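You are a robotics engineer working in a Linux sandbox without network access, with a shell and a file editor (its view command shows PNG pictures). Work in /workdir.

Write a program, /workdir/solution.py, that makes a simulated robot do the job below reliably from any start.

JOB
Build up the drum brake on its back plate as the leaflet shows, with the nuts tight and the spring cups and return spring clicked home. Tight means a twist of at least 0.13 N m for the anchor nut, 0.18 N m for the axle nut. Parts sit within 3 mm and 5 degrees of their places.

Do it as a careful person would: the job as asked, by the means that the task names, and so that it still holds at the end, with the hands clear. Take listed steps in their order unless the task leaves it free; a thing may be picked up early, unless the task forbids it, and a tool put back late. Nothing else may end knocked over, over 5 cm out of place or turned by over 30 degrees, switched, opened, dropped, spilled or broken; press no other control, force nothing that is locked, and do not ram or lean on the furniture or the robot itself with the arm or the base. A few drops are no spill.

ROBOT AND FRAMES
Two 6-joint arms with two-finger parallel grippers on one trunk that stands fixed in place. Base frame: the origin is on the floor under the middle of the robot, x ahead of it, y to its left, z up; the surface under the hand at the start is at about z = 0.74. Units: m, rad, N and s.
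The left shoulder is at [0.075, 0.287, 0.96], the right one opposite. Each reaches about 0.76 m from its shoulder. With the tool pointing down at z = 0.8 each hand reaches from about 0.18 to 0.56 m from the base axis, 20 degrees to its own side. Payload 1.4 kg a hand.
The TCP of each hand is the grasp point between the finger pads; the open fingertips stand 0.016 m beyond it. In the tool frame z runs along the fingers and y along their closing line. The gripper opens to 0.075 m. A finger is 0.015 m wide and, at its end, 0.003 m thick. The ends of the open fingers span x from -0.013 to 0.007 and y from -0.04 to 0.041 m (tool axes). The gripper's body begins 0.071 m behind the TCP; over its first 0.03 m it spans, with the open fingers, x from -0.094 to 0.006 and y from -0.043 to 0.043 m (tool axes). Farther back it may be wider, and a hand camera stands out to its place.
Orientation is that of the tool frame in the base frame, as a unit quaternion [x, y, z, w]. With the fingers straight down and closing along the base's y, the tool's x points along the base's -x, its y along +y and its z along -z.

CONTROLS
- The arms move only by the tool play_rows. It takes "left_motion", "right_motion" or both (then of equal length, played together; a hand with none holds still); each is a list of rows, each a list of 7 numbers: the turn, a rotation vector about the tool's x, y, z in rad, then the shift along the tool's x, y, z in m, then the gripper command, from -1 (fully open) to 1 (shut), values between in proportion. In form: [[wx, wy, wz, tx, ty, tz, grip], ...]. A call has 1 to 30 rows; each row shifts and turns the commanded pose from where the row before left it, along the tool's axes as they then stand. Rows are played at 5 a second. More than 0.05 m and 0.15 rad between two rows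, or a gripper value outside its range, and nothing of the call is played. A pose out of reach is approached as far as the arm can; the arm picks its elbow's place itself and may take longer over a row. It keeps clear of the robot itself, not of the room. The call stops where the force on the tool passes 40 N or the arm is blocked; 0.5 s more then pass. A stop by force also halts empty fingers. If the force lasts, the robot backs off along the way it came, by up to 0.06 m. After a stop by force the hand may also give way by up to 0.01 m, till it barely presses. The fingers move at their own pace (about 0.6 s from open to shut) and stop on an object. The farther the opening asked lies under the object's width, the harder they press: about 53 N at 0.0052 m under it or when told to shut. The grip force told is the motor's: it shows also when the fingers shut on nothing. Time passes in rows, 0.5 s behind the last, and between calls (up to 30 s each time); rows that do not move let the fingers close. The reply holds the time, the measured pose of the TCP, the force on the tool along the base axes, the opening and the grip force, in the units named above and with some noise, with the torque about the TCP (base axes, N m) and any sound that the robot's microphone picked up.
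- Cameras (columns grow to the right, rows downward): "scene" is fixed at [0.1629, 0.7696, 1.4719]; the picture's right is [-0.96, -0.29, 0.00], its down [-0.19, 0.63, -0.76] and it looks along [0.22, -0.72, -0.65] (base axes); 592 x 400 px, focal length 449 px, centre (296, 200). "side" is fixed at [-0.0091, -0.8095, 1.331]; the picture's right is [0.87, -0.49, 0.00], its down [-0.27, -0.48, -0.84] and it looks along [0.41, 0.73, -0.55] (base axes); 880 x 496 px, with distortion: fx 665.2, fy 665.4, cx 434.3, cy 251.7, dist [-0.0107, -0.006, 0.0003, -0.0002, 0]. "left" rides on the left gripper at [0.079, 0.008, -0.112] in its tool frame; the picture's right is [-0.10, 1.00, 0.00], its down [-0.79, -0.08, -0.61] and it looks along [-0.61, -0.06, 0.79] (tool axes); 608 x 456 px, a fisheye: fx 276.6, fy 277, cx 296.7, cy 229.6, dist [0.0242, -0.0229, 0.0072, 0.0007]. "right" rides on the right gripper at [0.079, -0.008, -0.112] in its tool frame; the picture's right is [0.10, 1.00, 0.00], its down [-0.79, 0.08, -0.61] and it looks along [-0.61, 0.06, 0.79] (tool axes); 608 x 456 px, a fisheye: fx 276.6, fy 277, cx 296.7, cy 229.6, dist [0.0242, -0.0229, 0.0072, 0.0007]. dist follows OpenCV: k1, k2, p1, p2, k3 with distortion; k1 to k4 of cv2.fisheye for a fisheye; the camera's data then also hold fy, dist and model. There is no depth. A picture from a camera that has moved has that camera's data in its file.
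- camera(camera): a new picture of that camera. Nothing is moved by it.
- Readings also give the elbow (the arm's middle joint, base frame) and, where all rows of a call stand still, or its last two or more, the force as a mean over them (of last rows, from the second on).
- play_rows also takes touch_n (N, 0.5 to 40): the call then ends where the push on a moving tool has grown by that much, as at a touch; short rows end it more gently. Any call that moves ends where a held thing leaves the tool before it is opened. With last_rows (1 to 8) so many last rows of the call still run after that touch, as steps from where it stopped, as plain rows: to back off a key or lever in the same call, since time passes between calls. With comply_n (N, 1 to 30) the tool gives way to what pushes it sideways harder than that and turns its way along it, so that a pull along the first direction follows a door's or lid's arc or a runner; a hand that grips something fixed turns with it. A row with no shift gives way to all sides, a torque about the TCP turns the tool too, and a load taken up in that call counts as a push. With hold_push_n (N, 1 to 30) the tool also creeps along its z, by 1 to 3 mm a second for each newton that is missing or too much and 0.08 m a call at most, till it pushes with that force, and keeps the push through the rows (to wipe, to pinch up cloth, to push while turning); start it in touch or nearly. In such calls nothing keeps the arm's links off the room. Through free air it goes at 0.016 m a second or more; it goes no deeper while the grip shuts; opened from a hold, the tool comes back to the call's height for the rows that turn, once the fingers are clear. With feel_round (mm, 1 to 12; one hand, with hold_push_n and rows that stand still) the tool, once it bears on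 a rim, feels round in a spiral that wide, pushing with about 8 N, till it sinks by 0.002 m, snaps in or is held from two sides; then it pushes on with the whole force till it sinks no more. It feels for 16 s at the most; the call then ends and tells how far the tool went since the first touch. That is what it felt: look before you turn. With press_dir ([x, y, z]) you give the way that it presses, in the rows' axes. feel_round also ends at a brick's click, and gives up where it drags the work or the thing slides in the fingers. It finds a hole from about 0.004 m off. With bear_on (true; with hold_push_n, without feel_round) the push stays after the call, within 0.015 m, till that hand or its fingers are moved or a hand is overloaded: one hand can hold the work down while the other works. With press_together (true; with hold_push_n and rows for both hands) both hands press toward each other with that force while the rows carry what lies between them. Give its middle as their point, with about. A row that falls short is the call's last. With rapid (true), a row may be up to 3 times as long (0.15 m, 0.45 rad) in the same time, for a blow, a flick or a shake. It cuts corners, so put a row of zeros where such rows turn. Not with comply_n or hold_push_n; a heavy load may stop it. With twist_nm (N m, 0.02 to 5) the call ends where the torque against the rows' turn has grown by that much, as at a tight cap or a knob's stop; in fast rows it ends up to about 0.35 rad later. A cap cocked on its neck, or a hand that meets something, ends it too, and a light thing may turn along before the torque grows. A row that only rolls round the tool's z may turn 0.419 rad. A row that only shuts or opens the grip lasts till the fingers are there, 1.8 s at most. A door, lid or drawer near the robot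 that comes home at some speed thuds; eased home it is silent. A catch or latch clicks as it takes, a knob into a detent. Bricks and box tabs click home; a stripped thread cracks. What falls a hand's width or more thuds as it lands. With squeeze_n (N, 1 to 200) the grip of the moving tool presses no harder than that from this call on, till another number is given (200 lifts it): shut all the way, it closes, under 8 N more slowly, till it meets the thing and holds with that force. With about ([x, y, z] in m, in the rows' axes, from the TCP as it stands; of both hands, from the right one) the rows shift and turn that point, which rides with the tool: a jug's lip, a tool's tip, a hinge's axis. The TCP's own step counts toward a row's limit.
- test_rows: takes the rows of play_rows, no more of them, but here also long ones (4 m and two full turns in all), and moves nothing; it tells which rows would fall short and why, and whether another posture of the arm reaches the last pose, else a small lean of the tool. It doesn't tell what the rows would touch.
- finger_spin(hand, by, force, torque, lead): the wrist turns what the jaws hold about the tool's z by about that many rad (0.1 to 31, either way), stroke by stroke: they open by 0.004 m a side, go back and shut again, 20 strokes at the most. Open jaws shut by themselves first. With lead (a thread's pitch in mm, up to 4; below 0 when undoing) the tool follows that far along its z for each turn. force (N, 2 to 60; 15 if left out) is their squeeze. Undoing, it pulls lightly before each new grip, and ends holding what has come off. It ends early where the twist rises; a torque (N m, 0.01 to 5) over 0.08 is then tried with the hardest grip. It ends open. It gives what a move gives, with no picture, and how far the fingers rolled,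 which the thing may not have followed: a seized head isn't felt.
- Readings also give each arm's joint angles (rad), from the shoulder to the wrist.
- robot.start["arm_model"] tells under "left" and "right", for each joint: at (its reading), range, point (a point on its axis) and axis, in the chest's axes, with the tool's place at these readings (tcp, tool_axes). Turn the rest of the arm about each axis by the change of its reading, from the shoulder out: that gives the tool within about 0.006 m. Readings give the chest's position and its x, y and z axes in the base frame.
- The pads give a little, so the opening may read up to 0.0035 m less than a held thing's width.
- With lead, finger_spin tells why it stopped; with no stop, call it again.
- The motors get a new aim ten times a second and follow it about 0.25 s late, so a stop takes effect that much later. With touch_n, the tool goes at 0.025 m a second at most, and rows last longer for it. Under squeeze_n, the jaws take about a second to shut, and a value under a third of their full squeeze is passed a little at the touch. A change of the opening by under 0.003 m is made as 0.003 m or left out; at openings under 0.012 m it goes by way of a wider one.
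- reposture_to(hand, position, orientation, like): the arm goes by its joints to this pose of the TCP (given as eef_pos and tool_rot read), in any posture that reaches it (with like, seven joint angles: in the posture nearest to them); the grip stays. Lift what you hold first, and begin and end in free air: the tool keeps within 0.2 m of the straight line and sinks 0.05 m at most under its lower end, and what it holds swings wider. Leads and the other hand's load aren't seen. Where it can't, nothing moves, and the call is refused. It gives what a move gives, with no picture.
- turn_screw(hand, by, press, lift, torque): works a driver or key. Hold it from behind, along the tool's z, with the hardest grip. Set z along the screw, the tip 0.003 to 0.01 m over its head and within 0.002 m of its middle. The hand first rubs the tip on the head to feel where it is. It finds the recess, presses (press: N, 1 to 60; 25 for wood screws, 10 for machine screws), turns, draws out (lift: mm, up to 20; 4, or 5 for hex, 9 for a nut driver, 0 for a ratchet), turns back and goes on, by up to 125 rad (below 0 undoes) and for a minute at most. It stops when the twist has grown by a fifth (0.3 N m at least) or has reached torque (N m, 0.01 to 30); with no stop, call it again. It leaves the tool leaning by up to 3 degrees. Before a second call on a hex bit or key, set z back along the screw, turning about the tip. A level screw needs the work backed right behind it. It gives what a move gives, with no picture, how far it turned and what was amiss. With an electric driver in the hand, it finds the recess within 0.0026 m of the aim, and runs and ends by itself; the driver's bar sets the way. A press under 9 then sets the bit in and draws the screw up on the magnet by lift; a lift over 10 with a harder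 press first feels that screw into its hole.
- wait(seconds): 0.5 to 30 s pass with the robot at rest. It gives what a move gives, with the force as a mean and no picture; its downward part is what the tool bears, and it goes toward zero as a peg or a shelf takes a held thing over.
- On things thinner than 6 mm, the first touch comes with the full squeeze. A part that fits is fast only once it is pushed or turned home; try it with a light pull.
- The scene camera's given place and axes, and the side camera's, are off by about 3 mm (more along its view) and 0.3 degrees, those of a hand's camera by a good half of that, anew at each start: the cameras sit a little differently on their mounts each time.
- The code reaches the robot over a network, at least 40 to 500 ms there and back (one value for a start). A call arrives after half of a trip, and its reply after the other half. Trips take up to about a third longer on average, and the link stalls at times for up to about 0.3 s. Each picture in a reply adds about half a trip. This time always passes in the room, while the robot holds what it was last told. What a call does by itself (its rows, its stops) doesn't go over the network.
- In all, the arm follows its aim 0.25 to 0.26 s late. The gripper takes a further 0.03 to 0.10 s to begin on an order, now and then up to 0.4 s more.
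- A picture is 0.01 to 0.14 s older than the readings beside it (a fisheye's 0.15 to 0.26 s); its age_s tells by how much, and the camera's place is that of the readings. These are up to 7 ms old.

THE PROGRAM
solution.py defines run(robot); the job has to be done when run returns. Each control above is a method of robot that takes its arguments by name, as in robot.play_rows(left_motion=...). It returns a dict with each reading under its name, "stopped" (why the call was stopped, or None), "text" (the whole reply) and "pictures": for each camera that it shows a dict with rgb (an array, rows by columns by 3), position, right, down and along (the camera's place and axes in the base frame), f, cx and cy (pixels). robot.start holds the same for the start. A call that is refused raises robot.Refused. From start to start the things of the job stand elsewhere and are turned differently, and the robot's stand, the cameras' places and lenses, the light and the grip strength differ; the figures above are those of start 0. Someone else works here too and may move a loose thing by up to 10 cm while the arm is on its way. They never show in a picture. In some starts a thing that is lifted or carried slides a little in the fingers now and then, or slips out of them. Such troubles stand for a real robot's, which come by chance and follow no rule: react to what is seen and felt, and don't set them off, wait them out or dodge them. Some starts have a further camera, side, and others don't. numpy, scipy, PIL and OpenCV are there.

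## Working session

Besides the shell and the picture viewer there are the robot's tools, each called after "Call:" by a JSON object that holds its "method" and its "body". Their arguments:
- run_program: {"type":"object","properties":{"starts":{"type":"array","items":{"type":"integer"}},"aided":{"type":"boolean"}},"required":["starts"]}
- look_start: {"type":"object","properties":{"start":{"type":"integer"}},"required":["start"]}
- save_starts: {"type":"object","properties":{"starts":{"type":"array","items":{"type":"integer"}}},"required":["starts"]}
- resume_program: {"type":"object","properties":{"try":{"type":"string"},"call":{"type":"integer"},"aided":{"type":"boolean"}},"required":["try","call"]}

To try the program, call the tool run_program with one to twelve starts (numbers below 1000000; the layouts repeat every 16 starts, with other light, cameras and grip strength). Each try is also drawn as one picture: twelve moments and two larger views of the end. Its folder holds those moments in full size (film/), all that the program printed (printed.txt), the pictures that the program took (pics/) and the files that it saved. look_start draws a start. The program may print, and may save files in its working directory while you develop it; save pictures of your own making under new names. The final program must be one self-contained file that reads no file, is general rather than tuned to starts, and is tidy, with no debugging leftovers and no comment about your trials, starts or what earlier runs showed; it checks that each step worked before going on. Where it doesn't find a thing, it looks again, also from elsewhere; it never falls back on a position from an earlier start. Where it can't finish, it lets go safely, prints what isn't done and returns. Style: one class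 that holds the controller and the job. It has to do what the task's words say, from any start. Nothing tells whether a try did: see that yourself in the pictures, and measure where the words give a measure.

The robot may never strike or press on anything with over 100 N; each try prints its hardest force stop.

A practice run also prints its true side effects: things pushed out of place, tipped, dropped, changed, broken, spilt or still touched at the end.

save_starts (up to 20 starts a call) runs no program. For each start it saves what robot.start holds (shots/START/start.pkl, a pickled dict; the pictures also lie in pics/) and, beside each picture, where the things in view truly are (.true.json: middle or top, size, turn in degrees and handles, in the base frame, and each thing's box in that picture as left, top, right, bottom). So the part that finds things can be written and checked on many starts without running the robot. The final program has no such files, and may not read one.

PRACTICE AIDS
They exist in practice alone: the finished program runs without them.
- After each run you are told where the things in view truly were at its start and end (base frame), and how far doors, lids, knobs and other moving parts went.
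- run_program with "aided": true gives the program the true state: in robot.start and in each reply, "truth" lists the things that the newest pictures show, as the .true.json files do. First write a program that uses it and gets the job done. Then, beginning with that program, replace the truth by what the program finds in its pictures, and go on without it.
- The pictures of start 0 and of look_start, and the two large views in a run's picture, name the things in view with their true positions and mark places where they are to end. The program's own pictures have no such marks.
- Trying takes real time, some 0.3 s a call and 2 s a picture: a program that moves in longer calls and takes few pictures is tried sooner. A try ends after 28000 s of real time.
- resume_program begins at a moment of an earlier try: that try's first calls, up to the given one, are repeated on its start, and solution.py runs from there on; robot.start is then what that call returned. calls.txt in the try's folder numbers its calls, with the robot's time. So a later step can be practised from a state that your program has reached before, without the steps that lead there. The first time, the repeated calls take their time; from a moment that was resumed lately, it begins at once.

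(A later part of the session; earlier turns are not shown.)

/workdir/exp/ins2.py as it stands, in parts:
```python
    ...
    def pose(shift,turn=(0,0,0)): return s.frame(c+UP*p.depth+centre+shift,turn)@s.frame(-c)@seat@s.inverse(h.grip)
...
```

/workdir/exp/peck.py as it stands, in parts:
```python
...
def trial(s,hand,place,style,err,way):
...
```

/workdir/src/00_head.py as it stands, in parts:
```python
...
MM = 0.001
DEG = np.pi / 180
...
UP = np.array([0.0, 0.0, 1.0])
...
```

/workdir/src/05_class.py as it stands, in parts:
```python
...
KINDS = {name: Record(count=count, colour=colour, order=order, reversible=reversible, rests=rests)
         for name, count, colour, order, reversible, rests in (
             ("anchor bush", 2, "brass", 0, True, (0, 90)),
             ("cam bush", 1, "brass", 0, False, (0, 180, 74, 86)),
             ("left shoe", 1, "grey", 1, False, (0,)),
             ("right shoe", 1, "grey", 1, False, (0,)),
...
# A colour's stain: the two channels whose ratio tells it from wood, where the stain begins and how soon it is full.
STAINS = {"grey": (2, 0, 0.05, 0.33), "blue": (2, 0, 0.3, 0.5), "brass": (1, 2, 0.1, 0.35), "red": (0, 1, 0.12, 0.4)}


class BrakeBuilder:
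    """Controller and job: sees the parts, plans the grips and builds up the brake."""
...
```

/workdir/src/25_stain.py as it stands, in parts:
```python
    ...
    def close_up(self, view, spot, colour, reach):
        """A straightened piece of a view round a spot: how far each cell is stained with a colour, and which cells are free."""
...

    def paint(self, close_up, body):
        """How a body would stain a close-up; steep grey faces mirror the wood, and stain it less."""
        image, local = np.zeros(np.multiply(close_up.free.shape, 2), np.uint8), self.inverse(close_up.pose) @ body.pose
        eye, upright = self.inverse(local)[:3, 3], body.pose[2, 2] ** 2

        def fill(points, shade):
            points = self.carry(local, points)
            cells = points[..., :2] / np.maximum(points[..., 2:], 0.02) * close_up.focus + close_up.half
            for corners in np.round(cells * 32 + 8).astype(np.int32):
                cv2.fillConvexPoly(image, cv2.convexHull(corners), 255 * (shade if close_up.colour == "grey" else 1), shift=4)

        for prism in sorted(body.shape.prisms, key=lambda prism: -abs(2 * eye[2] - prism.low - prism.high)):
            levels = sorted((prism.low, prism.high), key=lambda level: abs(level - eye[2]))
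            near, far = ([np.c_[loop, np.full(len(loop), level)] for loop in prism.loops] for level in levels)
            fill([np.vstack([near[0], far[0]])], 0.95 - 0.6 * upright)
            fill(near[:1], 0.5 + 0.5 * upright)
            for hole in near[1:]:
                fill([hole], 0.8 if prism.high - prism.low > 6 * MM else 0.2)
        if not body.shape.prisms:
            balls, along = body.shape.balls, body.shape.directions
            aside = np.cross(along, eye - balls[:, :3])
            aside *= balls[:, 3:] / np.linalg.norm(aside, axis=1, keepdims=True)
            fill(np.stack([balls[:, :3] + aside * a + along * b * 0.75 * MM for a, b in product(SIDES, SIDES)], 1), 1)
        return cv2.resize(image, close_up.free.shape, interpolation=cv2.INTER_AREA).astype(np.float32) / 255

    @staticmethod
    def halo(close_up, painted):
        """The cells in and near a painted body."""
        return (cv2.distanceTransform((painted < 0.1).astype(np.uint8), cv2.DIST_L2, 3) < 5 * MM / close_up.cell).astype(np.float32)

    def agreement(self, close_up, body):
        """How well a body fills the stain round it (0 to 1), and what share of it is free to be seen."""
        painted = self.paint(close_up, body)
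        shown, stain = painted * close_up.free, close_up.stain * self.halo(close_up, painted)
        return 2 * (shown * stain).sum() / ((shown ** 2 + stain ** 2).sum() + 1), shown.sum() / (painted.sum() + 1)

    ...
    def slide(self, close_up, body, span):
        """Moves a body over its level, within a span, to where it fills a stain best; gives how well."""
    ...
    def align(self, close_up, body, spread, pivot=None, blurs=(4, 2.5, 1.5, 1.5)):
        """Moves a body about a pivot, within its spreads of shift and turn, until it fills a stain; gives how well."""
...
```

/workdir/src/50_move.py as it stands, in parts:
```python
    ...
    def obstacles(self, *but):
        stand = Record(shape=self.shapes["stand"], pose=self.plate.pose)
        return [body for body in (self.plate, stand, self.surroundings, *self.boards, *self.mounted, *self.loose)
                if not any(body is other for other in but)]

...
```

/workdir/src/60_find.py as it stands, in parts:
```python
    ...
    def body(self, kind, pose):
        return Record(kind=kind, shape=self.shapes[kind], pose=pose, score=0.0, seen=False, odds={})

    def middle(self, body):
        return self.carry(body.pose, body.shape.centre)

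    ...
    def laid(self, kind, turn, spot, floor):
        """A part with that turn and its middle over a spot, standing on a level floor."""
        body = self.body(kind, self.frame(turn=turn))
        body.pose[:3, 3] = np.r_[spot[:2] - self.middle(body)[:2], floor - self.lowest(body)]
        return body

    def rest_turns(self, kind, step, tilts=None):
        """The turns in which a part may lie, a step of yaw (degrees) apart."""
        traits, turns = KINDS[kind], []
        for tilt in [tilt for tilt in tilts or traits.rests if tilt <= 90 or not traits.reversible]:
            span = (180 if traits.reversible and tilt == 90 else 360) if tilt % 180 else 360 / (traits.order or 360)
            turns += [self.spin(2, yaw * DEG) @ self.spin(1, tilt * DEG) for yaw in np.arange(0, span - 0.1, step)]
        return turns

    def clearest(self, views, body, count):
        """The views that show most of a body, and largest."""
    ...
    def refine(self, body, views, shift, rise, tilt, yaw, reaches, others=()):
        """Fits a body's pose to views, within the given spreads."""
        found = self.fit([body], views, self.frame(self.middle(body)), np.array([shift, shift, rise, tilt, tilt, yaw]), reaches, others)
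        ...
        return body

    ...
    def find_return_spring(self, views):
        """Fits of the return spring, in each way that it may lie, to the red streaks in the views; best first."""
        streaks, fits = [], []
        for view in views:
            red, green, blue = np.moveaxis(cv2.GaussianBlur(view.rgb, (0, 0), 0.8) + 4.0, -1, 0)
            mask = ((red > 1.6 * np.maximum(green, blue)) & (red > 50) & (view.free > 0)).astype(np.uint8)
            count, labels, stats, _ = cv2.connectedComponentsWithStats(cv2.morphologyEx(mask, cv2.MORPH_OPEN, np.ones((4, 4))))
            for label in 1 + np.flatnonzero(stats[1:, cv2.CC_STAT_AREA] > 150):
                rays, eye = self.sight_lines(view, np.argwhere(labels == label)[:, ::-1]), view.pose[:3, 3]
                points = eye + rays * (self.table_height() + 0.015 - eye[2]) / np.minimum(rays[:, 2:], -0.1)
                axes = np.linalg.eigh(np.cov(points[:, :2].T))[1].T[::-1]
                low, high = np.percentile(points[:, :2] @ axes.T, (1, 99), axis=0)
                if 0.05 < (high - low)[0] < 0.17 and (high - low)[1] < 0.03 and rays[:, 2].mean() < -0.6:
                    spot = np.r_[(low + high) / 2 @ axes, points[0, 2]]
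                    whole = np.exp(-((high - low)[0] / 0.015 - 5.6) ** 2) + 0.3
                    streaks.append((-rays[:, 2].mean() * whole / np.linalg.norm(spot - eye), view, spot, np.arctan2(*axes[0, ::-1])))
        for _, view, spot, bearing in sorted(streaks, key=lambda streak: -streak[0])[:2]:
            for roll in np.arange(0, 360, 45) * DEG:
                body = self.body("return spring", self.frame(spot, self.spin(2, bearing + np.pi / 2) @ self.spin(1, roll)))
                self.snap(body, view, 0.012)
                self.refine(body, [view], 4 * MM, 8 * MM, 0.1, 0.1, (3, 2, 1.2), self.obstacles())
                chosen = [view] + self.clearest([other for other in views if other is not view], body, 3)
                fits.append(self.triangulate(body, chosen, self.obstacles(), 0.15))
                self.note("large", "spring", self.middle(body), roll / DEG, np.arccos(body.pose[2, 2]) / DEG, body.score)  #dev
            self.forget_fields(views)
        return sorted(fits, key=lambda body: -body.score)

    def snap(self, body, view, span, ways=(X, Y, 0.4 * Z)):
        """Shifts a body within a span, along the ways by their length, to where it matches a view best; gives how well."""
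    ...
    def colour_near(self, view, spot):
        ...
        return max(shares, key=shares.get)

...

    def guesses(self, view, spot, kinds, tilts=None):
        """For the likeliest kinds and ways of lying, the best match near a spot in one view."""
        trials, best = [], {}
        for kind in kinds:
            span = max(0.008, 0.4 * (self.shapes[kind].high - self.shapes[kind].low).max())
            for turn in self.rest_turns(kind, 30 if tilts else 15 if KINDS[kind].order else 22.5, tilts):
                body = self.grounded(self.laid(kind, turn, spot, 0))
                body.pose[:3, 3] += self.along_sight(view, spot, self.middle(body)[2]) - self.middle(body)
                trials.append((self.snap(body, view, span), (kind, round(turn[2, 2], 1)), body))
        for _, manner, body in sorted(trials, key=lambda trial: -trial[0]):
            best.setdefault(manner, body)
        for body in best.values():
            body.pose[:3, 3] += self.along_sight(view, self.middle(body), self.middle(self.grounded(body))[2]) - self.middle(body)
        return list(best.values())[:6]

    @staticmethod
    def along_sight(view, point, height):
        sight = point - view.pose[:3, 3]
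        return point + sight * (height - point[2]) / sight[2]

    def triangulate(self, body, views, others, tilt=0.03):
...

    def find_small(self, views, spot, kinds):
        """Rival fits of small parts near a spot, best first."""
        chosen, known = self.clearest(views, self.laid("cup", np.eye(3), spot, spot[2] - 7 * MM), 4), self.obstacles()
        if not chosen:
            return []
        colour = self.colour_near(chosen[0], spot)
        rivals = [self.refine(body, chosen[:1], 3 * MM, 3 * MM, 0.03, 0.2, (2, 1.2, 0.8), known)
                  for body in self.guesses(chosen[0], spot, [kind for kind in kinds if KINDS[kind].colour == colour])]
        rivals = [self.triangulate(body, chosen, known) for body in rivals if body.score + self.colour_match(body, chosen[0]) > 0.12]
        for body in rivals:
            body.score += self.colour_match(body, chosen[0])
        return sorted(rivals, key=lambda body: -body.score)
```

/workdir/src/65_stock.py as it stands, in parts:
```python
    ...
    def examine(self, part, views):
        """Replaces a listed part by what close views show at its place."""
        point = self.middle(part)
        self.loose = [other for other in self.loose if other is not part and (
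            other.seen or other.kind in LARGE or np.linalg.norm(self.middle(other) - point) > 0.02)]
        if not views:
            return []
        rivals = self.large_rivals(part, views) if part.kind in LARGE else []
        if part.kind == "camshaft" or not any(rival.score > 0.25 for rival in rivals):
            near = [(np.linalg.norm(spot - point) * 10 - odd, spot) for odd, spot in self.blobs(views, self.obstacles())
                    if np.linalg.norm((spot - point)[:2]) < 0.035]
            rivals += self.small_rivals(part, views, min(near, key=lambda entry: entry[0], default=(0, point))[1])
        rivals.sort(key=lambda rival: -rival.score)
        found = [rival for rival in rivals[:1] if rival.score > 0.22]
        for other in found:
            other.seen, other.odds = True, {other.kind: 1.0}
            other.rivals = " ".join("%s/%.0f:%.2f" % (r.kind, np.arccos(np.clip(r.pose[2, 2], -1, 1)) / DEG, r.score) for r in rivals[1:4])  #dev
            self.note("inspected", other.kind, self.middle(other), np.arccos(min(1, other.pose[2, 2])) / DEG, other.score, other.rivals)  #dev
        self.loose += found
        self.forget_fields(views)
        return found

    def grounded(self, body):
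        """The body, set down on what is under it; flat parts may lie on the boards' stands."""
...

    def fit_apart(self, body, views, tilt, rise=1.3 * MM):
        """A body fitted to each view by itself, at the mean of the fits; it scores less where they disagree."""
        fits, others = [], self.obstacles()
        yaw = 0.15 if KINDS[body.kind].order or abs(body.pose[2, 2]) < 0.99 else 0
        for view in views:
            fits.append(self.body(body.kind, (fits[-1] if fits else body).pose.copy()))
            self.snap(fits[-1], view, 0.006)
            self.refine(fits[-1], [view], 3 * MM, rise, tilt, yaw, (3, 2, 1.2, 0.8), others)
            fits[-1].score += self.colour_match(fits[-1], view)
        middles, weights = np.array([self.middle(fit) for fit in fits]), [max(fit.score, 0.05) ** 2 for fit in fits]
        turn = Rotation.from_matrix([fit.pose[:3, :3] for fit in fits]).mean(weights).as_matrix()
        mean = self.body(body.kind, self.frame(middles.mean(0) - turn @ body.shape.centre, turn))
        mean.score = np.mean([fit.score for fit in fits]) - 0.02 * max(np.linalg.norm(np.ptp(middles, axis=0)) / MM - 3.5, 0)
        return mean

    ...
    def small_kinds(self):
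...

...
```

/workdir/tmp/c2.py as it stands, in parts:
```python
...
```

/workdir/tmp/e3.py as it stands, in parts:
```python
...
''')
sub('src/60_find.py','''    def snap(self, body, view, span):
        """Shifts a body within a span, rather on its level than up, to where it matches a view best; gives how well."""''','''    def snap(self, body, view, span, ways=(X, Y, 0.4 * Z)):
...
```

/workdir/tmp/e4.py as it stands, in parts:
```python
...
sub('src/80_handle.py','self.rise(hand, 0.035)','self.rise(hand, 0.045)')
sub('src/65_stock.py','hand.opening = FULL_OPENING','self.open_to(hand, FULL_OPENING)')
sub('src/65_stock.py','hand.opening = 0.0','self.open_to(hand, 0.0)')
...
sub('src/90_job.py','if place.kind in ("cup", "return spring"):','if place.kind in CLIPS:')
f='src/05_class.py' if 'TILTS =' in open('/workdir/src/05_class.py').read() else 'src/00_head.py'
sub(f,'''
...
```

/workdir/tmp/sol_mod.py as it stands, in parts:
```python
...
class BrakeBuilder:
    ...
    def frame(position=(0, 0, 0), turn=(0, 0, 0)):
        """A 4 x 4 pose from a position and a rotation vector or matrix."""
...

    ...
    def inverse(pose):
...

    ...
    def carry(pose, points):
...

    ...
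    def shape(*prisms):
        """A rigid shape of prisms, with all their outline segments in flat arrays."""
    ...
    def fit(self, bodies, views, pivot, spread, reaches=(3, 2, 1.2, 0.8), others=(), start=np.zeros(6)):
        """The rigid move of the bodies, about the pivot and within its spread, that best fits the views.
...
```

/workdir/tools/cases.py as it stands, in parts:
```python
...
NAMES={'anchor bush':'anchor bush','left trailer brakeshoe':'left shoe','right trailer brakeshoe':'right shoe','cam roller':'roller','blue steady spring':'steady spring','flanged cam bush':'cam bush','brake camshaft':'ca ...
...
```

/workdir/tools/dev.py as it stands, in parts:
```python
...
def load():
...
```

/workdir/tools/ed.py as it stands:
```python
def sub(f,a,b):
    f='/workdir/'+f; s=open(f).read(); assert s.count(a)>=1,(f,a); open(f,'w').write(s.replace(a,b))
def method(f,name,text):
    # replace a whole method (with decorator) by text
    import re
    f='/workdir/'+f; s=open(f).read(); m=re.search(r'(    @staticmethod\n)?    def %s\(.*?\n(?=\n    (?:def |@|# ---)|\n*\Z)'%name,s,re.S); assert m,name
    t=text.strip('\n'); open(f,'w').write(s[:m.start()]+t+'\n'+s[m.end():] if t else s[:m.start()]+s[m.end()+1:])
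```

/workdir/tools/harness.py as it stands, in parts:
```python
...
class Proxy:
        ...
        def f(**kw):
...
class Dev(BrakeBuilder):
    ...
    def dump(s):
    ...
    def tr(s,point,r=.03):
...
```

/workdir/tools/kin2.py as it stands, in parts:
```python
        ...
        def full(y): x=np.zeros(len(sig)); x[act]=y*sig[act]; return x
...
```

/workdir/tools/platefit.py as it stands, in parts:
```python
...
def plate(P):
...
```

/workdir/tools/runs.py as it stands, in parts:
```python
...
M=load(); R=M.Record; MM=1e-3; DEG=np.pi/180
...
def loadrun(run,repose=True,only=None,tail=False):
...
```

View /workdir/tmp/m.png

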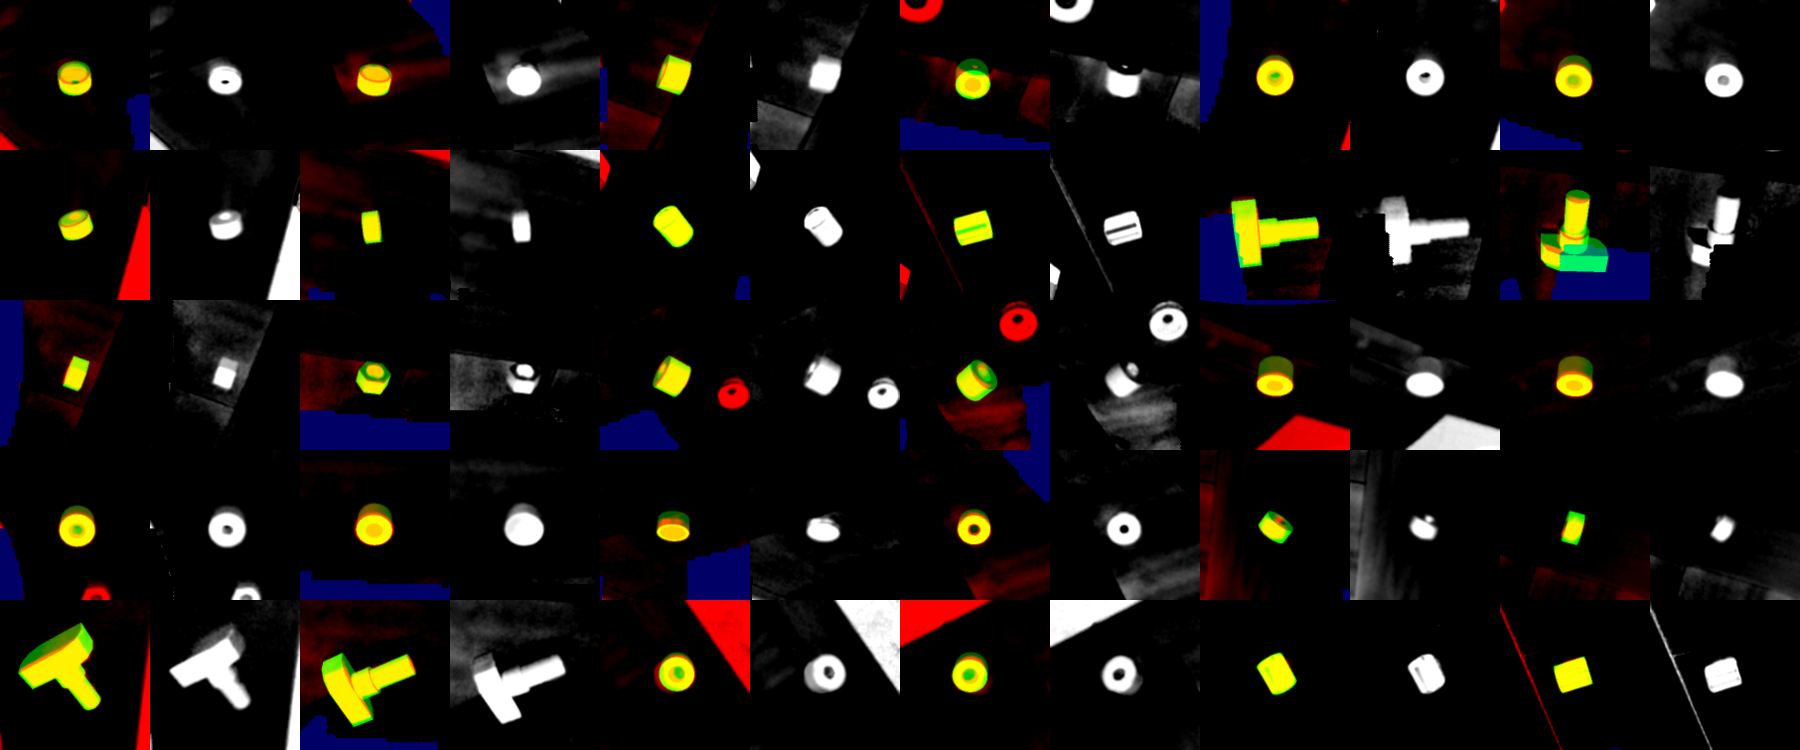

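```bash
cd /workdir; export OMP_NUM_THREADS=1 OPENBLAS_NUM_THREADS=1; python - <<'E'
import sys; sys.path.insert(0,'tools')
from ed import *
method('src/25_stain.py','paint','''
    def paint(self, close_up, body):
        """How a body would stain a close-up; a grey face stains it the less, the more it mirrors the wood."""
        image, local = np.zeros(np.multiply(close_up.free.shape, 2), np.uint8), self.inverse(close_up.pose) @ body.pose
        eye, sky = self.inverse(local)[:3, 3], body.pose[2, :3]

        def fill(faces, shades):
            points = self.carry(local, faces)
            cells = points[..., :2] / np.maximum(points[..., 2:], 0.02) * close_up.focus + close_up.half
            for corners, shade in zip(np.round(cells * 32 + 8).astype(np.int32), np.broadcast_to(shades, len(faces))):
                cv2.fillConvexPoly(image, corners, 255 * (float(shade) if close_up.colour == "grey" else 1), shift=4)

        def sheen(normals):
            sight = eye / np.linalg.norm(eye)
            return np.interp(2 * (normals @ sight) * (normals @ sky) - sight @ sky, *SHEEN)

        for prism in sorted(body.shape.prisms, key=lambda prism: -abs(2 * eye[2] - prism.low - prism.high)):
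            levels = sorted((prism.low, prism.high), key=lambda level: abs(level - eye[2]))
            near, far = ([np.c_[loop, np.full(len(loop), level)] for loop in prism.loops] for level in levels)
            sides = np.stack([near[0], np.roll(near[0], -1, 0), np.roll(far[0], -1, 0), far[0]], 1)
            normals = (sides[:, 1] - sides[:, 0])[:, [1, 0, 2]] * [1, -1, 0]
            normals /= np.linalg.norm(normals, axis=1, keepdims=True)
            facing = ((eye - near[0]) * normals).sum(1) > 0
            fill(sides[facing], sheen(normals[facing]))
            if not prism.low < eye[2] < prism.high:
                fill(near[:1], sheen(UP * np.sign(eye[2] - prism.low)))
                for hole in near[1:]:
                    fill([hole], 0.8 if prism.high - prism.low > 6 * MM else 0.2)
        if not body.shape.prisms:
            balls, along = body.shape.balls[:, :3], body.shape.directions * 0.75 * MM
            aside = np.cross(along, eye - balls)
            aside *= body.shape.balls[:, 3:] / np.linalg.norm(aside, axis=1, keepdims=True)
            fill(balls[:, None] + np.stack([aside + along, aside - along, -aside - along, along - aside], 1), 1)
        return cv2.resize(image, close_up.free.shape, interpolation=cv2.INTER_AREA).astype(np.float32) / 255
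''')
sub('src/05_class.py','''"red": (0, 1, 0.12, 0.4)}
''','''"red": (0, 1, 0.12, 0.4)}
# How much a grey face stains, by the upward part of the ray that it mirrors.
SHEEN = ((-0.6, 0.2), (0.3, 1.0))
''')
E
cat > tmp/c6.py <<'E'
import sys; sys.path.insert(0,'/workdir/tools')
from cases import *
C=pickle.load(open('tmp/cases.pkl','rb')); D={}; seen=set(); S0=M.SHEEN
for i,c in enumerate(C):
    if not c['truth']: continue
    kind=NAMES[c['truth']['name']]; tilt=c['truth']['tilt']
    if kind not in('roller','cup','anchor nut','camshaft') or not(tilt<3 or 84<tilt<92 or tilt>177): continue
    key=(c['run'],kind,tilt//20)
    if key in seen: continue
    seen.add(key)
    J,V,T=loadrun(c['run'],repose=False,only=lambda k:k['n'] in c['ns']); J.mounted=[J.body(*m) for m in V[0].mounted]; spot=np.array(c['truth']['centre'])
    for v in V:
        cu=J.close_up(v,spot,'grey',.045); tr=[]; M.SHEEN=S0
        for turn in J.rest_turns(kind,30,[tilt if tilt<100 or kind=='cup' else 0]):
            b=J.grounded(J.laid(kind,turn,spot,0)); tr.append((J.slide(cu,b,.015),b))
        m,b=max(tr,key=lambda e:e[0]); J.align(cu,b,np.array([3*MM,3*MM,1*MM,0,0,.3])); J.refine(b,[v],MM,MM,0,.05,(1.2,.8))
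        if b.score<.15: continue
        M.SHEEN=((-1,1),(.1,.7)); p=J.paint(cu,b); M.SHEEN=((-1,1),(1,1)); q=J.paint(cu,b)
        ok=(cv2.erode(q,np.ones((3,3)))>.99)&(cu.free>0)&(cv2.dilate(p,np.ones((3,3)))-cv2.erode(p,np.ones((3,3)))<.25)
        D.setdefault((kind,tilt>45 and tilt<135),[]).append(np.c_[(p[ok]-.1)/.3-1,cu.stain[ok]])
for k,d in D.items():
    d=np.vstack(d); print(k,len(d),' '.join('%.1f:%.2f'%(a+.1,np.mean(d[(d[:,0]>=a)&(d[:,0]<a+.2),1])) for a in np.arange(-1,1,.2) if ((d[:,0]>=a)&(d[:,0]<a+.2)).sum()>20))
E
python tmp/c6.py
```

```text
('camshaft', False) 34168 -0.9:0.11 -0.7:0.17 0.7:0.99 0.9:0.99
('roller', False) 16471 -0.9:0.17 -0.7:0.19 -0.5:0.02 0.5:1.00 0.7:1.00 0.9:1.00
('cup', False) 4741 -0.9:0.36 -0.7:0.41 -0.5:0.44 0.5:1.00 0.7:1.00 0.9:1.00
('anchor nut', False) 4735 -0.9:0.30 -0.7:0.48 0.7:1.00 0.9:1.00
('roller', True) 4382 -0.9:0.13 -0.7:0.28 -0.5:0.57 -0.3:0.73 -0.1:0.86 0.1:0.95 0.3:0.98 0.5:0.99 0.7:1.00 0.9:1.00
('camshaft', True) 18331 -0.9:0.09 -0.7:0.34 -0.5:0.48 -0.3:0.43 -0.1:0.64 0.1:0.77 0.3:0.95 0.5:0.95 0.7:0.97 0.9:0.98
('anchor nut', True) 707 -0.7:0.11 -0.3:0.70 0.7:1.00 0.9:1.00
```

```bash
cd /workdir; export OMP_NUM_THREADS=1 OPENBLAS_NUM_THREADS=1; python - <<'E'
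import sys; sys.path.insert(0,'tools')
from ed import *
sub('src/05_class.py','SHEEN = ((-0.6, 0.2), (0.3, 1.0))','SHEEN = ((-1, 0.25), (0.15, 1))')
method('src/25_stain.py','colour_match','''
    def close_up_of(self, view, body, margin):
        reach = np.linalg.norm(body.shape.high - body.shape.low) / 2 + margin + 6 * MM
        return self.close_up(view, self.middle(body), KINDS[body.kind].colour, reach)

    def stain_score(self, close_up, body):
        """What a part's score gains or loses by the stain of its colour."""
        match, shown = self.agreement(close_up, body)
        body.match, body.shown = match, shown  #dev
        return 0.0 if "shoe" in body.kind else max(match - 0.75, -0.25) * np.clip(2.5 * shown - 0.75, 0, 1)
''')
open('src/25_stain.py','a').write('''
    def home_in(self, body, view, span, rise, tilt, others):
        """Fits a loose part to a view, within a span: first to its stain, where that can be seen, then to its edges."""
        close_up, reaches = self.close_up_of(view, body, span), (1.5, 1.2, 0.8)
        yaw = 0.15 if KINDS[body.kind].order or abs(body.pose[2, 2]) < 0.99 else 0
        if body.kind == "return spring":
            self.slide(close_up, body, span)
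            body.score = self.align(close_up, body, (span, span, span, tilt, tilt, yaw)) - 0.45
            return body
        if "shoe" in body.kind or self.agreement(close_up, body)[1] < 0.6:
            self.snap(body, view, span)
            reaches = (3, 2, 1.2, 0.8)
        else:
            self.slide(close_up, body, span)
            self.align(close_up, body, (3 * MM, 3 * MM, 0, tilt, tilt, yaw), blurs=(3, 2, 1.5))
        self.refine(body, [view], 2 * MM, rise, tilt, yaw, reaches, others)
        body.edge = body.score  #dev
        body.score += self.stain_score(close_up, body)
        return body
''')
method('src/60_find.py','guesses','''
    def guesses(self, view, spot, kinds, tilts=None):
        """For the likeliest kinds and ways of lying, the best match near a spot in one view."""
        close_ups = {colour: self.close_up(view, spot, colour, 0.05) for colour in {KINDS[kind].colour for kind in kinds}}
        trials, best = [], {}
        for kind in kinds:
            close_up, span = close_ups[KINDS[kind].colour], max(0.01, 0.4 * (self.shapes[kind].high - self.shapes[kind].low).max())
            stained = close_up.free[close_up.half, close_up.half] or np.linalg.norm((spot - self.plate.pose[:3, 3])[:2]) > 0.122
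            for turn in self.rest_turns(kind, 30 if tilts else 20, tilts):
                body = self.grounded(self.laid(kind, turn, spot, 0))
                body.pose[:3, 3] += self.along_sight(view, spot, self.middle(body)[2]) - self.middle(body)
                match = self.slide(close_up, body, span) if stained else self.snap(body, view, span) + 0.5
                trials.append((match, (kind, round(turn[2, 2], 1)), body))
        for match, manner, body in sorted(trials, key=lambda trial: -trial[0]):
            if match > 0.55:
                best.setdefault(manner, body)
        for body in best.values():
            body.pose[:3, 3] += self.along_sight(view, self.middle(body), self.middle(self.grounded(body))[2]) - self.middle(body)
        return list(best.values())[:7]
''')
method('src/60_find.py','find_small','''
    def find_small(self, views, spot, kinds):
        """Rival fits of small parts near a spot, best first."""
        chosen, known = self.clearest(views, self.laid("cup", np.eye(3), spot, spot[2] - 7 * MM), 3), self.obstacles()
        if not chosen:
            return []
        colour = self.colour_near(chosen[0], spot)
        rivals = self.guesses(chosen[0], spot, [kind for kind in kinds if KINDS[kind].colour == colour])
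        return sorted((self.fit_apart(body, chosen, 0, 2 * MM, 8 * MM) for body in rivals), key=lambda body: -body.score)
''')
method('src/60_find.py','triangulate','')
method('src/65_stock.py','fit_apart','''
    def fit_apart(self, body, views, tilt, rise=1.3 * MM, leeway=3.5 * MM):
        """A body fitted to each view by itself, at the mean of the fits; it scores less where they disagree."""
        fits, others = [], self.obstacles()
        for view in views:
            fits.append(self.home_in(self.body(body.kind, (fits[-1] if fits else body).pose.copy()), view, leeway + 4 * MM, rise, tilt, others))
        middles, weights = np.array([self.middle(fit) for fit in fits]), [max(fit.score, 0.05) ** 2 for fit in fits]
        turn = Rotation.from_matrix([fit.pose[:3, :3] for fit in fits]).mean(weights).as_matrix()
        mean = self.body(body.kind, self.frame(np.average(middles, 0, weights) - turn @ body.shape.centre, turn))
        mean.score = np.mean([fit.score for fit in fits]) - 20 * max(np.linalg.norm(np.ptp(middles, axis=0)) - leeway, 0)
        mean.fits = fits  #dev
        return mean
''')
E
cat > tmp/c7.py <<'E'
# runs small_rivals on the inspection cases, keeps all rivals
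import sys; sys.path.insert(0,'/workdir/tools')
from cases import *
import time
C=pickle.load(open('tmp/cases.pkl','rb')); part=int(sys.argv[1]); out=[]; seen=set()
for i,c in enumerate(C):
    if c['kind'] in('return spring','left shoe','right shoe','hub','link'): continue
    key=(c['run'],tuple(np.round(c['point'][:2]/.02)),c['truth'] and c['truth']['tilt']//10)
    if key in seen: continue
    seen.add(key)
    if len(seen)%2!=part: continue
    J,V,T=loadrun(c['run'],repose=False,only=lambda k:k['n'] in c['ns']); J.mounted=[J.body(*m) for m in V[0].mounted]
    J.loose=[J.body(a,p) for a,p,s in V[0].loose]
    for b,(a,p,s) in zip(J.loose,V[0].loose): b.seen=s
    J.lacking=lambda:list(M.KINDS)
    got=[]; old=J.fit_apart
    def spy(*a,**k): r=old(*a,**k); r.lean=a[2]>0; got.append(r); return r
    J.fit_apart=spy; t0=time.time(); found=J.examine(J.loose[c['index']],V)
    t=c['truth']; f=found[0] if found else None
    tl=lambda b:round(np.arccos(np.clip(b.pose[2,2],-1,1))/DEG)
    out.append(dict(i=i,time=time.time()-t0,found=f and (f.kind,tl(f),f.score,J.middle(f)),rivals=[(r.kind,tl(r),r.lean,J.middle(r),[(x.edge,x.match,x.shown,J.middle(x)) for x in r.fits],r.score) for r in got]))
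pickle.dump(out,open('tmp/c7_%d.pkl'%part,'wb'))
E
cat > tmp/c8.py <<'E'
import sys; sys.path.insert(0,'/workdir/tools')
from cases import *
C=pickle.load(open('tmp/cases.pkl','rb')); O=sorted(sum([pickle.load(open('tmp/c7_%d.pkl'%p,'rb')) for p in(0,1)],[]),key=lambda o:o['i'])
print(len(O),'mean time',np.mean([o['time'] for o in O])); good=[]
for o in O:
    c=C[o['i']]; t=c['truth']; f=o['found']; name=t and NAMES[t['name']]; tt=t and t['tilt']
    fold=lambda k,x:min(x,180-x) if M.KINDS[k].reversible else x
    ok=t and f and f[0]==name and abs(fold(name,f[1])-fold(name,tt))<15
    rs=sorted(o['rivals'],key=lambda r:-r[5]); u=[]
    for r in rs:
        if not any(r[0]==x[0] and abs(fold(r[0],r[1])-fold(r[0],x[1]))<15 for x in u): u.append(r)
    if ok: good.append((f[2],f[2]-(u[1][5] if len(u)>1 else 0),np.linalg.norm((f[3]-t['centre'])[:2])/MM))
    if ok and good[-1][0]>.33 and good[-1][1]>.05: continue
    if not t and (not u or u[0][5]<.1 or u[0][5]>.45 and 'nut' in u[0][0]): continue
    print(o['i'],c['run'][-2:],'ok ' if ok else 'BAD' if t else 'non',name,tt,'|',' '.join('%s/%d%s:%.2f(e%.2f m%.2f)'%(r[0],r[1],'L'*r[2],r[5],np.mean([x[0] for x in r[4]]),np.mean([x[1] for x in r[4]])) for r in u[:3]))
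g=np.array(good); print(len(g),np.percentile(g,[0,5,25,50,95,100],axis=0))
E
(python tmp/c7.py 0 & python tmp/c7.py 1; wait); python tmp/c8.py
```

```text
238 mean time 2.174014228732646
166 68 ok  roller 0 | roller/0:0.29(e0.35 m0.34) anchor nut/29L:0.16(e0.38 m0.00) cup/28L:0.13(e0.35 m0.00)
253 70 ok  cup 90 | cup/90:0.35(e0.17 m0.93) cup/108L:0.34(e0.22 m0.93) cup/72L:0.32(e0.22 m0.91)
260 70 non None None | camshaft/43L:0.15(e0.13 m0.83) washer/35L:0.11(e0.17 m0.75) washer/0:0.05(e0.07 m0.73)
289 71 BAD roller 43 | roller/0:0.40(e0.23 m0.93) cup/0:0.23(e0.14 m0.84) cup/180:0.22(e0.17 m0.84)
311 72 ok  anchor bush 90 | anchor bush/90:0.27(e0.13 m0.90) anchor bush/74L:0.22(e0.15 m0.88) axle nut/63L:0.12(e0.12 m0.81)
368 77 non None None | axle nut/90:0.34(e0.22 m0.87) anchor bush/61L:0.16(e0.10 m0.89) axle nut/62L:0.16(e0.10 m0.88)
380 77 non None None | camshaft/86:0.42(e0.20 m0.97) cup/90:0.13(e0.11 m0.77) anchor nut/90:0.11(e0.08 m0.79)
384 77 ok  camshaft 87 | camshaft/86:0.31(e0.16 m0.91) camshaft/70L:0.10(e0.11 m0.87) camshaft/114L:0.09(e0.02 m0.88)
417 77 ok  camshaft 87 | camshaft/86:0.29(e0.14 m0.90) camshaft/112L:0.10(e0.03 m0.88) camshaft/130L:0.02(e0.01 m0.83)
427 78 BAD cam bush 0 | axle nut/0:0.11(e0.13 m0.78) anchor bush/0:0.09(e0.12 m0.76) anchor bush/90:0.09(e0.08 m0.76)
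155 [[0.274 0.012 0.173]
 [0.351 0.085 0.344]
 [0.51  0.19  0.724]
 [0.575 0.26  1.125]
 [0.744 0.7   3.995]
 [0.876 0.89  5.83 ]]
```

```bash
cd /workdir; export OMP_NUM_THREADS=1 OPENBLAS_NUM_THREADS=1; sed -i 's/for i,c in enumerate(C):/for i,c in enumerate(C):\n    c["i"]=i/' tmp/c2.py; H=.04 python tmp/c2.py "lambda c,n,t: c['i'] in (166,260,368,380,384,417,427,289,311)"; python - <<'E'
import pickle
C=pickle.load(open('/workdir/tmp/cases.pkl','rb'))
for i in (166,427,368): print(C[i])
E
```

```text
{'run': 'runs/020_start68', 'ns': [430, 432], 'kind': 'roller', 'index': 13, 'point': array([ 0.69014196, -0.10108302,  0.81715851]), 'truth': {'name': 'cam roller', 'centre': [0.688, -0.1, 0.816], 'size': [0.021, 0.021, 0.014], 'yaw': 124.0, 'tilt': 0, 'foot_top_z': [0.809, 0.823]}, 'got': None}
{'run': 'runs/020_start78', 'ns': [177, 179], 'kind': 'cam bush', 'index': 11, 'point': array([0.61123112, 0.36652791, 0.75153799]), 'truth': {'name': 'flanged cam bush', 'centre': [0.611, 0.368, 0.75], 'size': [0.028, 0.028, 0.021], 'yaw': 161.0, 'tilt': 0, 'foot_top_z': [0.74, 0.761]}, 'got': None}
{'run': 'runs/020_start77', 'ns': [167, 169], 'kind': 'anchor bush', 'index': 12, 'point': array([ 0.64899929, -0.1737001 ,  0.75548469]), 'truth': None, 'got': ('axle nut', array([[ 1.10708109e-11, -9.96276110e-01,  8.62201398e-02,
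         6.45669514e-01],
       [ 2.87500024e-11,  8.62201398e-02,  9.96276110e-01,
        -1.79020361e-01],
       [-1.00000000e+00, -8.55071569e-12,  2.95974911e-11,
         7.52785556e-01],
       [ 0.00000000e+00,  0.00000000e+00,  0.00000000e+00,
         1.00000000e+00]]))}
```

View /workdir/tmp/m.png

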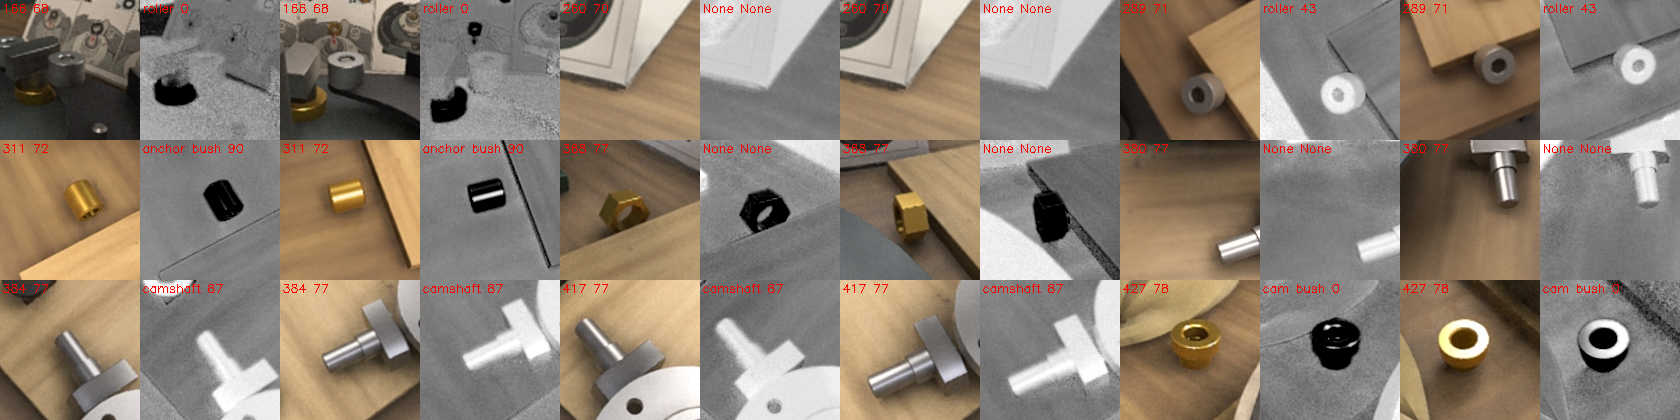

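```bash
cd /workdir; export OMP_NUM_THREADS=1 OPENBLAS_NUM_THREADS=1; python - <<'E'
import sys; sys.path.insert(0,'tools')
from ed import *
method('src/25_stain.py','home_in','''
    def home_in(self, body, view, span, rise, tilt, others):
        """A loose part fitted to a view within a span, led by its stain or, where that fails, by its edges alone."""
        close_up, fits = self.close_up_of(view, body, span), []
        yaw = 0.15 if KINDS[body.kind].order or abs(body.pose[2, 2]) < 0.99 else 0
        for by_stain in (True, False)["shoe" in body.kind:]:
            fit = self.body(body.kind, body.pose.copy())
            if by_stain and self.slide(close_up, fit, span) < 0.4:
                continue
            if by_stain and body.kind == "return spring":
                fit.score = self.align(close_up, fit, (span, span, span, 0.2, 0.2, yaw)) - 0.45
                return fit
            if by_stain:
                self.align(close_up, fit, (3 * MM, 3 * MM, 0, tilt, tilt, yaw), blurs=(3, 2, 1.5))
            else:
                self.snap(fit, view, span)
            self.refine(fit, [view], 2 * MM, rise, tilt, yaw, (1.5, 1.2, 0.8) if by_stain else (3, 2, 1.2, 0.8), others)
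            fit.edge = fit.score  #dev
            fit.score += self.stain_score(close_up, fit)
            fits.append(fit)
            if fit.score > 0.25:
                break
        return max(fits, key=lambda fit: fit.score)
''')
method('src/60_find.py','guesses','''
    def guesses(self, view, spot, kinds, by_stain, tilts=None):
        """For the likeliest kinds and ways of lying, the best match near a spot in one view, by stain or by edges."""
        close_ups = {colour: self.close_up(view, spot, colour, 0.05) for colour in {KINDS[kind].colour for kind in kinds}}
        trials, best = [], {}
        for kind in kinds:
            span = max(0.01, 0.4 * (self.shapes[kind].high - self.shapes[kind].low).max())
            for turn in self.rest_turns(kind, 30 if tilts else 20, tilts):
                body = self.grounded(self.laid(kind, turn, spot, 0))
                body.pose[:3, 3] += self.along_sight(view, spot, self.middle(body)[2]) - self.middle(body)
                match = self.slide(close_ups[KINDS[kind].colour], body, span) - 0.55 if by_stain else self.snap(body, view, span)
                trials.append((match, (kind, round(turn[2, 2], 1)), body))
        for match, manner, body in sorted(trials, key=lambda trial: -trial[0]):
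            if match > 0:
                best.setdefault(manner, body)
        for body in best.values():
            body.pose[:3, 3] += self.along_sight(view, self.middle(body), self.middle(self.grounded(body))[2]) - self.middle(body)
        return list(best.values())[:6]
''')
method('src/60_find.py','find_small','''
    def find_small(self, views, spot, kinds):
        """Rival fits of small parts near a spot, best first."""
        chosen = self.clearest(views, self.laid("cup", np.eye(3), spot, spot[2] - 7 * MM), 2)
        if not chosen:
            return []
        colour = self.colour_near(chosen[0], spot)
        on_wood = spot[2] < self.plate.pose[2, 3]
        rivals = self.guesses(chosen[0], spot, [kind for kind in kinds if KINDS[kind].colour == colour], on_wood or colour != "grey")
        return sorted((self.fit_apart(body, chosen, 0, 2 * MM, 8 * MM) for body in rivals), key=lambda body: -body.score)
''')
sub('src/65_stock.py','''            fits.append(self.home_in(self.body(body.kind, (fits[-1] if fits else body).pose.copy()), view, leeway + 4 * MM, rise, tilt, others))''',
'''            fits.append(self.home_in(fits[-1] if fits else body, view, leeway + 4 * MM, rise, tilt, others))''')
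method('src/65_stock.py','small_rivals','''
    def small_rivals(self, views, spot):
        """Close fits of the small parts that may lie at a spot, at rest or else leaning on something."""
        colours = {self.colour_near(view, spot) for view in views}
        kinds = [kind for kind in self.small_kinds() if KINDS[kind].colour in colours]
        rivals = []
        for by_stain, tilts, enough in ((True, None, 1), (False, None, 0.3), (True, (25, 55, 125, 155), 0.48)):
            if not any(rival.score > enough for rival in rivals):
                for order in (views, views[::-1])[:len(views)]:
                    for guess in self.guesses(order[0], spot, kinds, by_stain, tilts):
                        rivals.append(self.fit_apart(guess, order, 0.25, 3 * MM) if tilts else self.fit_apart(guess, order, 0))
                        rivals[-1].score -= 0.06 * bool(tilts)
        return rivals
''')
sub('src/65_stock.py','self.small_rivals(part, views,','self.small_rivals(views,')
E
(python tmp/c7.py 0 & python tmp/c7.py 1; wait); python tmp/c8.py
```

```text
238 mean time 3.079787257338772
33 64 non None None | camshaft/0:0.11(e0.06 m0.80) camshaft/180:-0.08(e0.05 m0.70) camshaft/154L:-0.11(e0.10 m0.71)
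85 66 non None None | camshaft/129L:0.11(e0.18 m0.73) roller/90:-0.02(e0.08 m0.65) anchor nut/90:-0.03(e0.19 m0.61)
166 68 ok  roller 0 | roller/0:0.29(e0.35 m0.34) anchor nut/90:0.09(e0.10 m0.33) cup/90:0.08(e0.10 m0.33)
253 70 ok  cup 90 | cup/90:0.35(e0.17 m0.93) cup/108L:0.34(e0.22 m0.93) cup/72L:0.32(e0.22 m0.91)
260 70 non None None | camshaft/86:0.18(e0.18 m0.75) camshaft/43L:0.15(e0.13 m0.83) washer/35L:0.11(e0.17 m0.75)
311 72 ok  anchor bush 90 | anchor bush/90:0.27(e0.13 m0.90) anchor bush/74L:0.22(e0.15 m0.88) axle nut/63L:0.12(e0.12 m0.81)
368 77 non None None | axle nut/90:0.36(e0.24 m0.87) anchor bush/90:0.18(e0.07 m0.87) anchor bush/61L:0.16(e0.10 m0.89)
375 77 non None None | camshaft/24L:0.14(e0.17 m0.81) camshaft/0:0.10(e0.11 m0.74) roller/90:0.06(e0.25 m0.69)
380 77 non None None | camshaft/86:0.42(e0.20 m0.97) cup/90:0.13(e0.11 m0.77) camshaft/67L:0.11(e0.07 m0.93)
384 77 ok  camshaft 87 | camshaft/86:0.31(e0.16 m0.91) cup/110L:0.12(e0.13 m0.80) camshaft/70L:0.10(e0.11 m0.87)
417 77 ok  camshaft 87 | camshaft/86:0.29(e0.14 m0.90) camshaft/106L:0.03(e0.12 m0.82) camshaft/130L:0.02(e0.01 m0.83)
157 [[0.274 0.012 0.173]
 [0.351 0.094 0.344]
 [0.501 0.187 0.727]
 [0.573 0.253 1.143]
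 [0.744 0.672 3.965]
 [0.876 0.75  5.49 ]]
```

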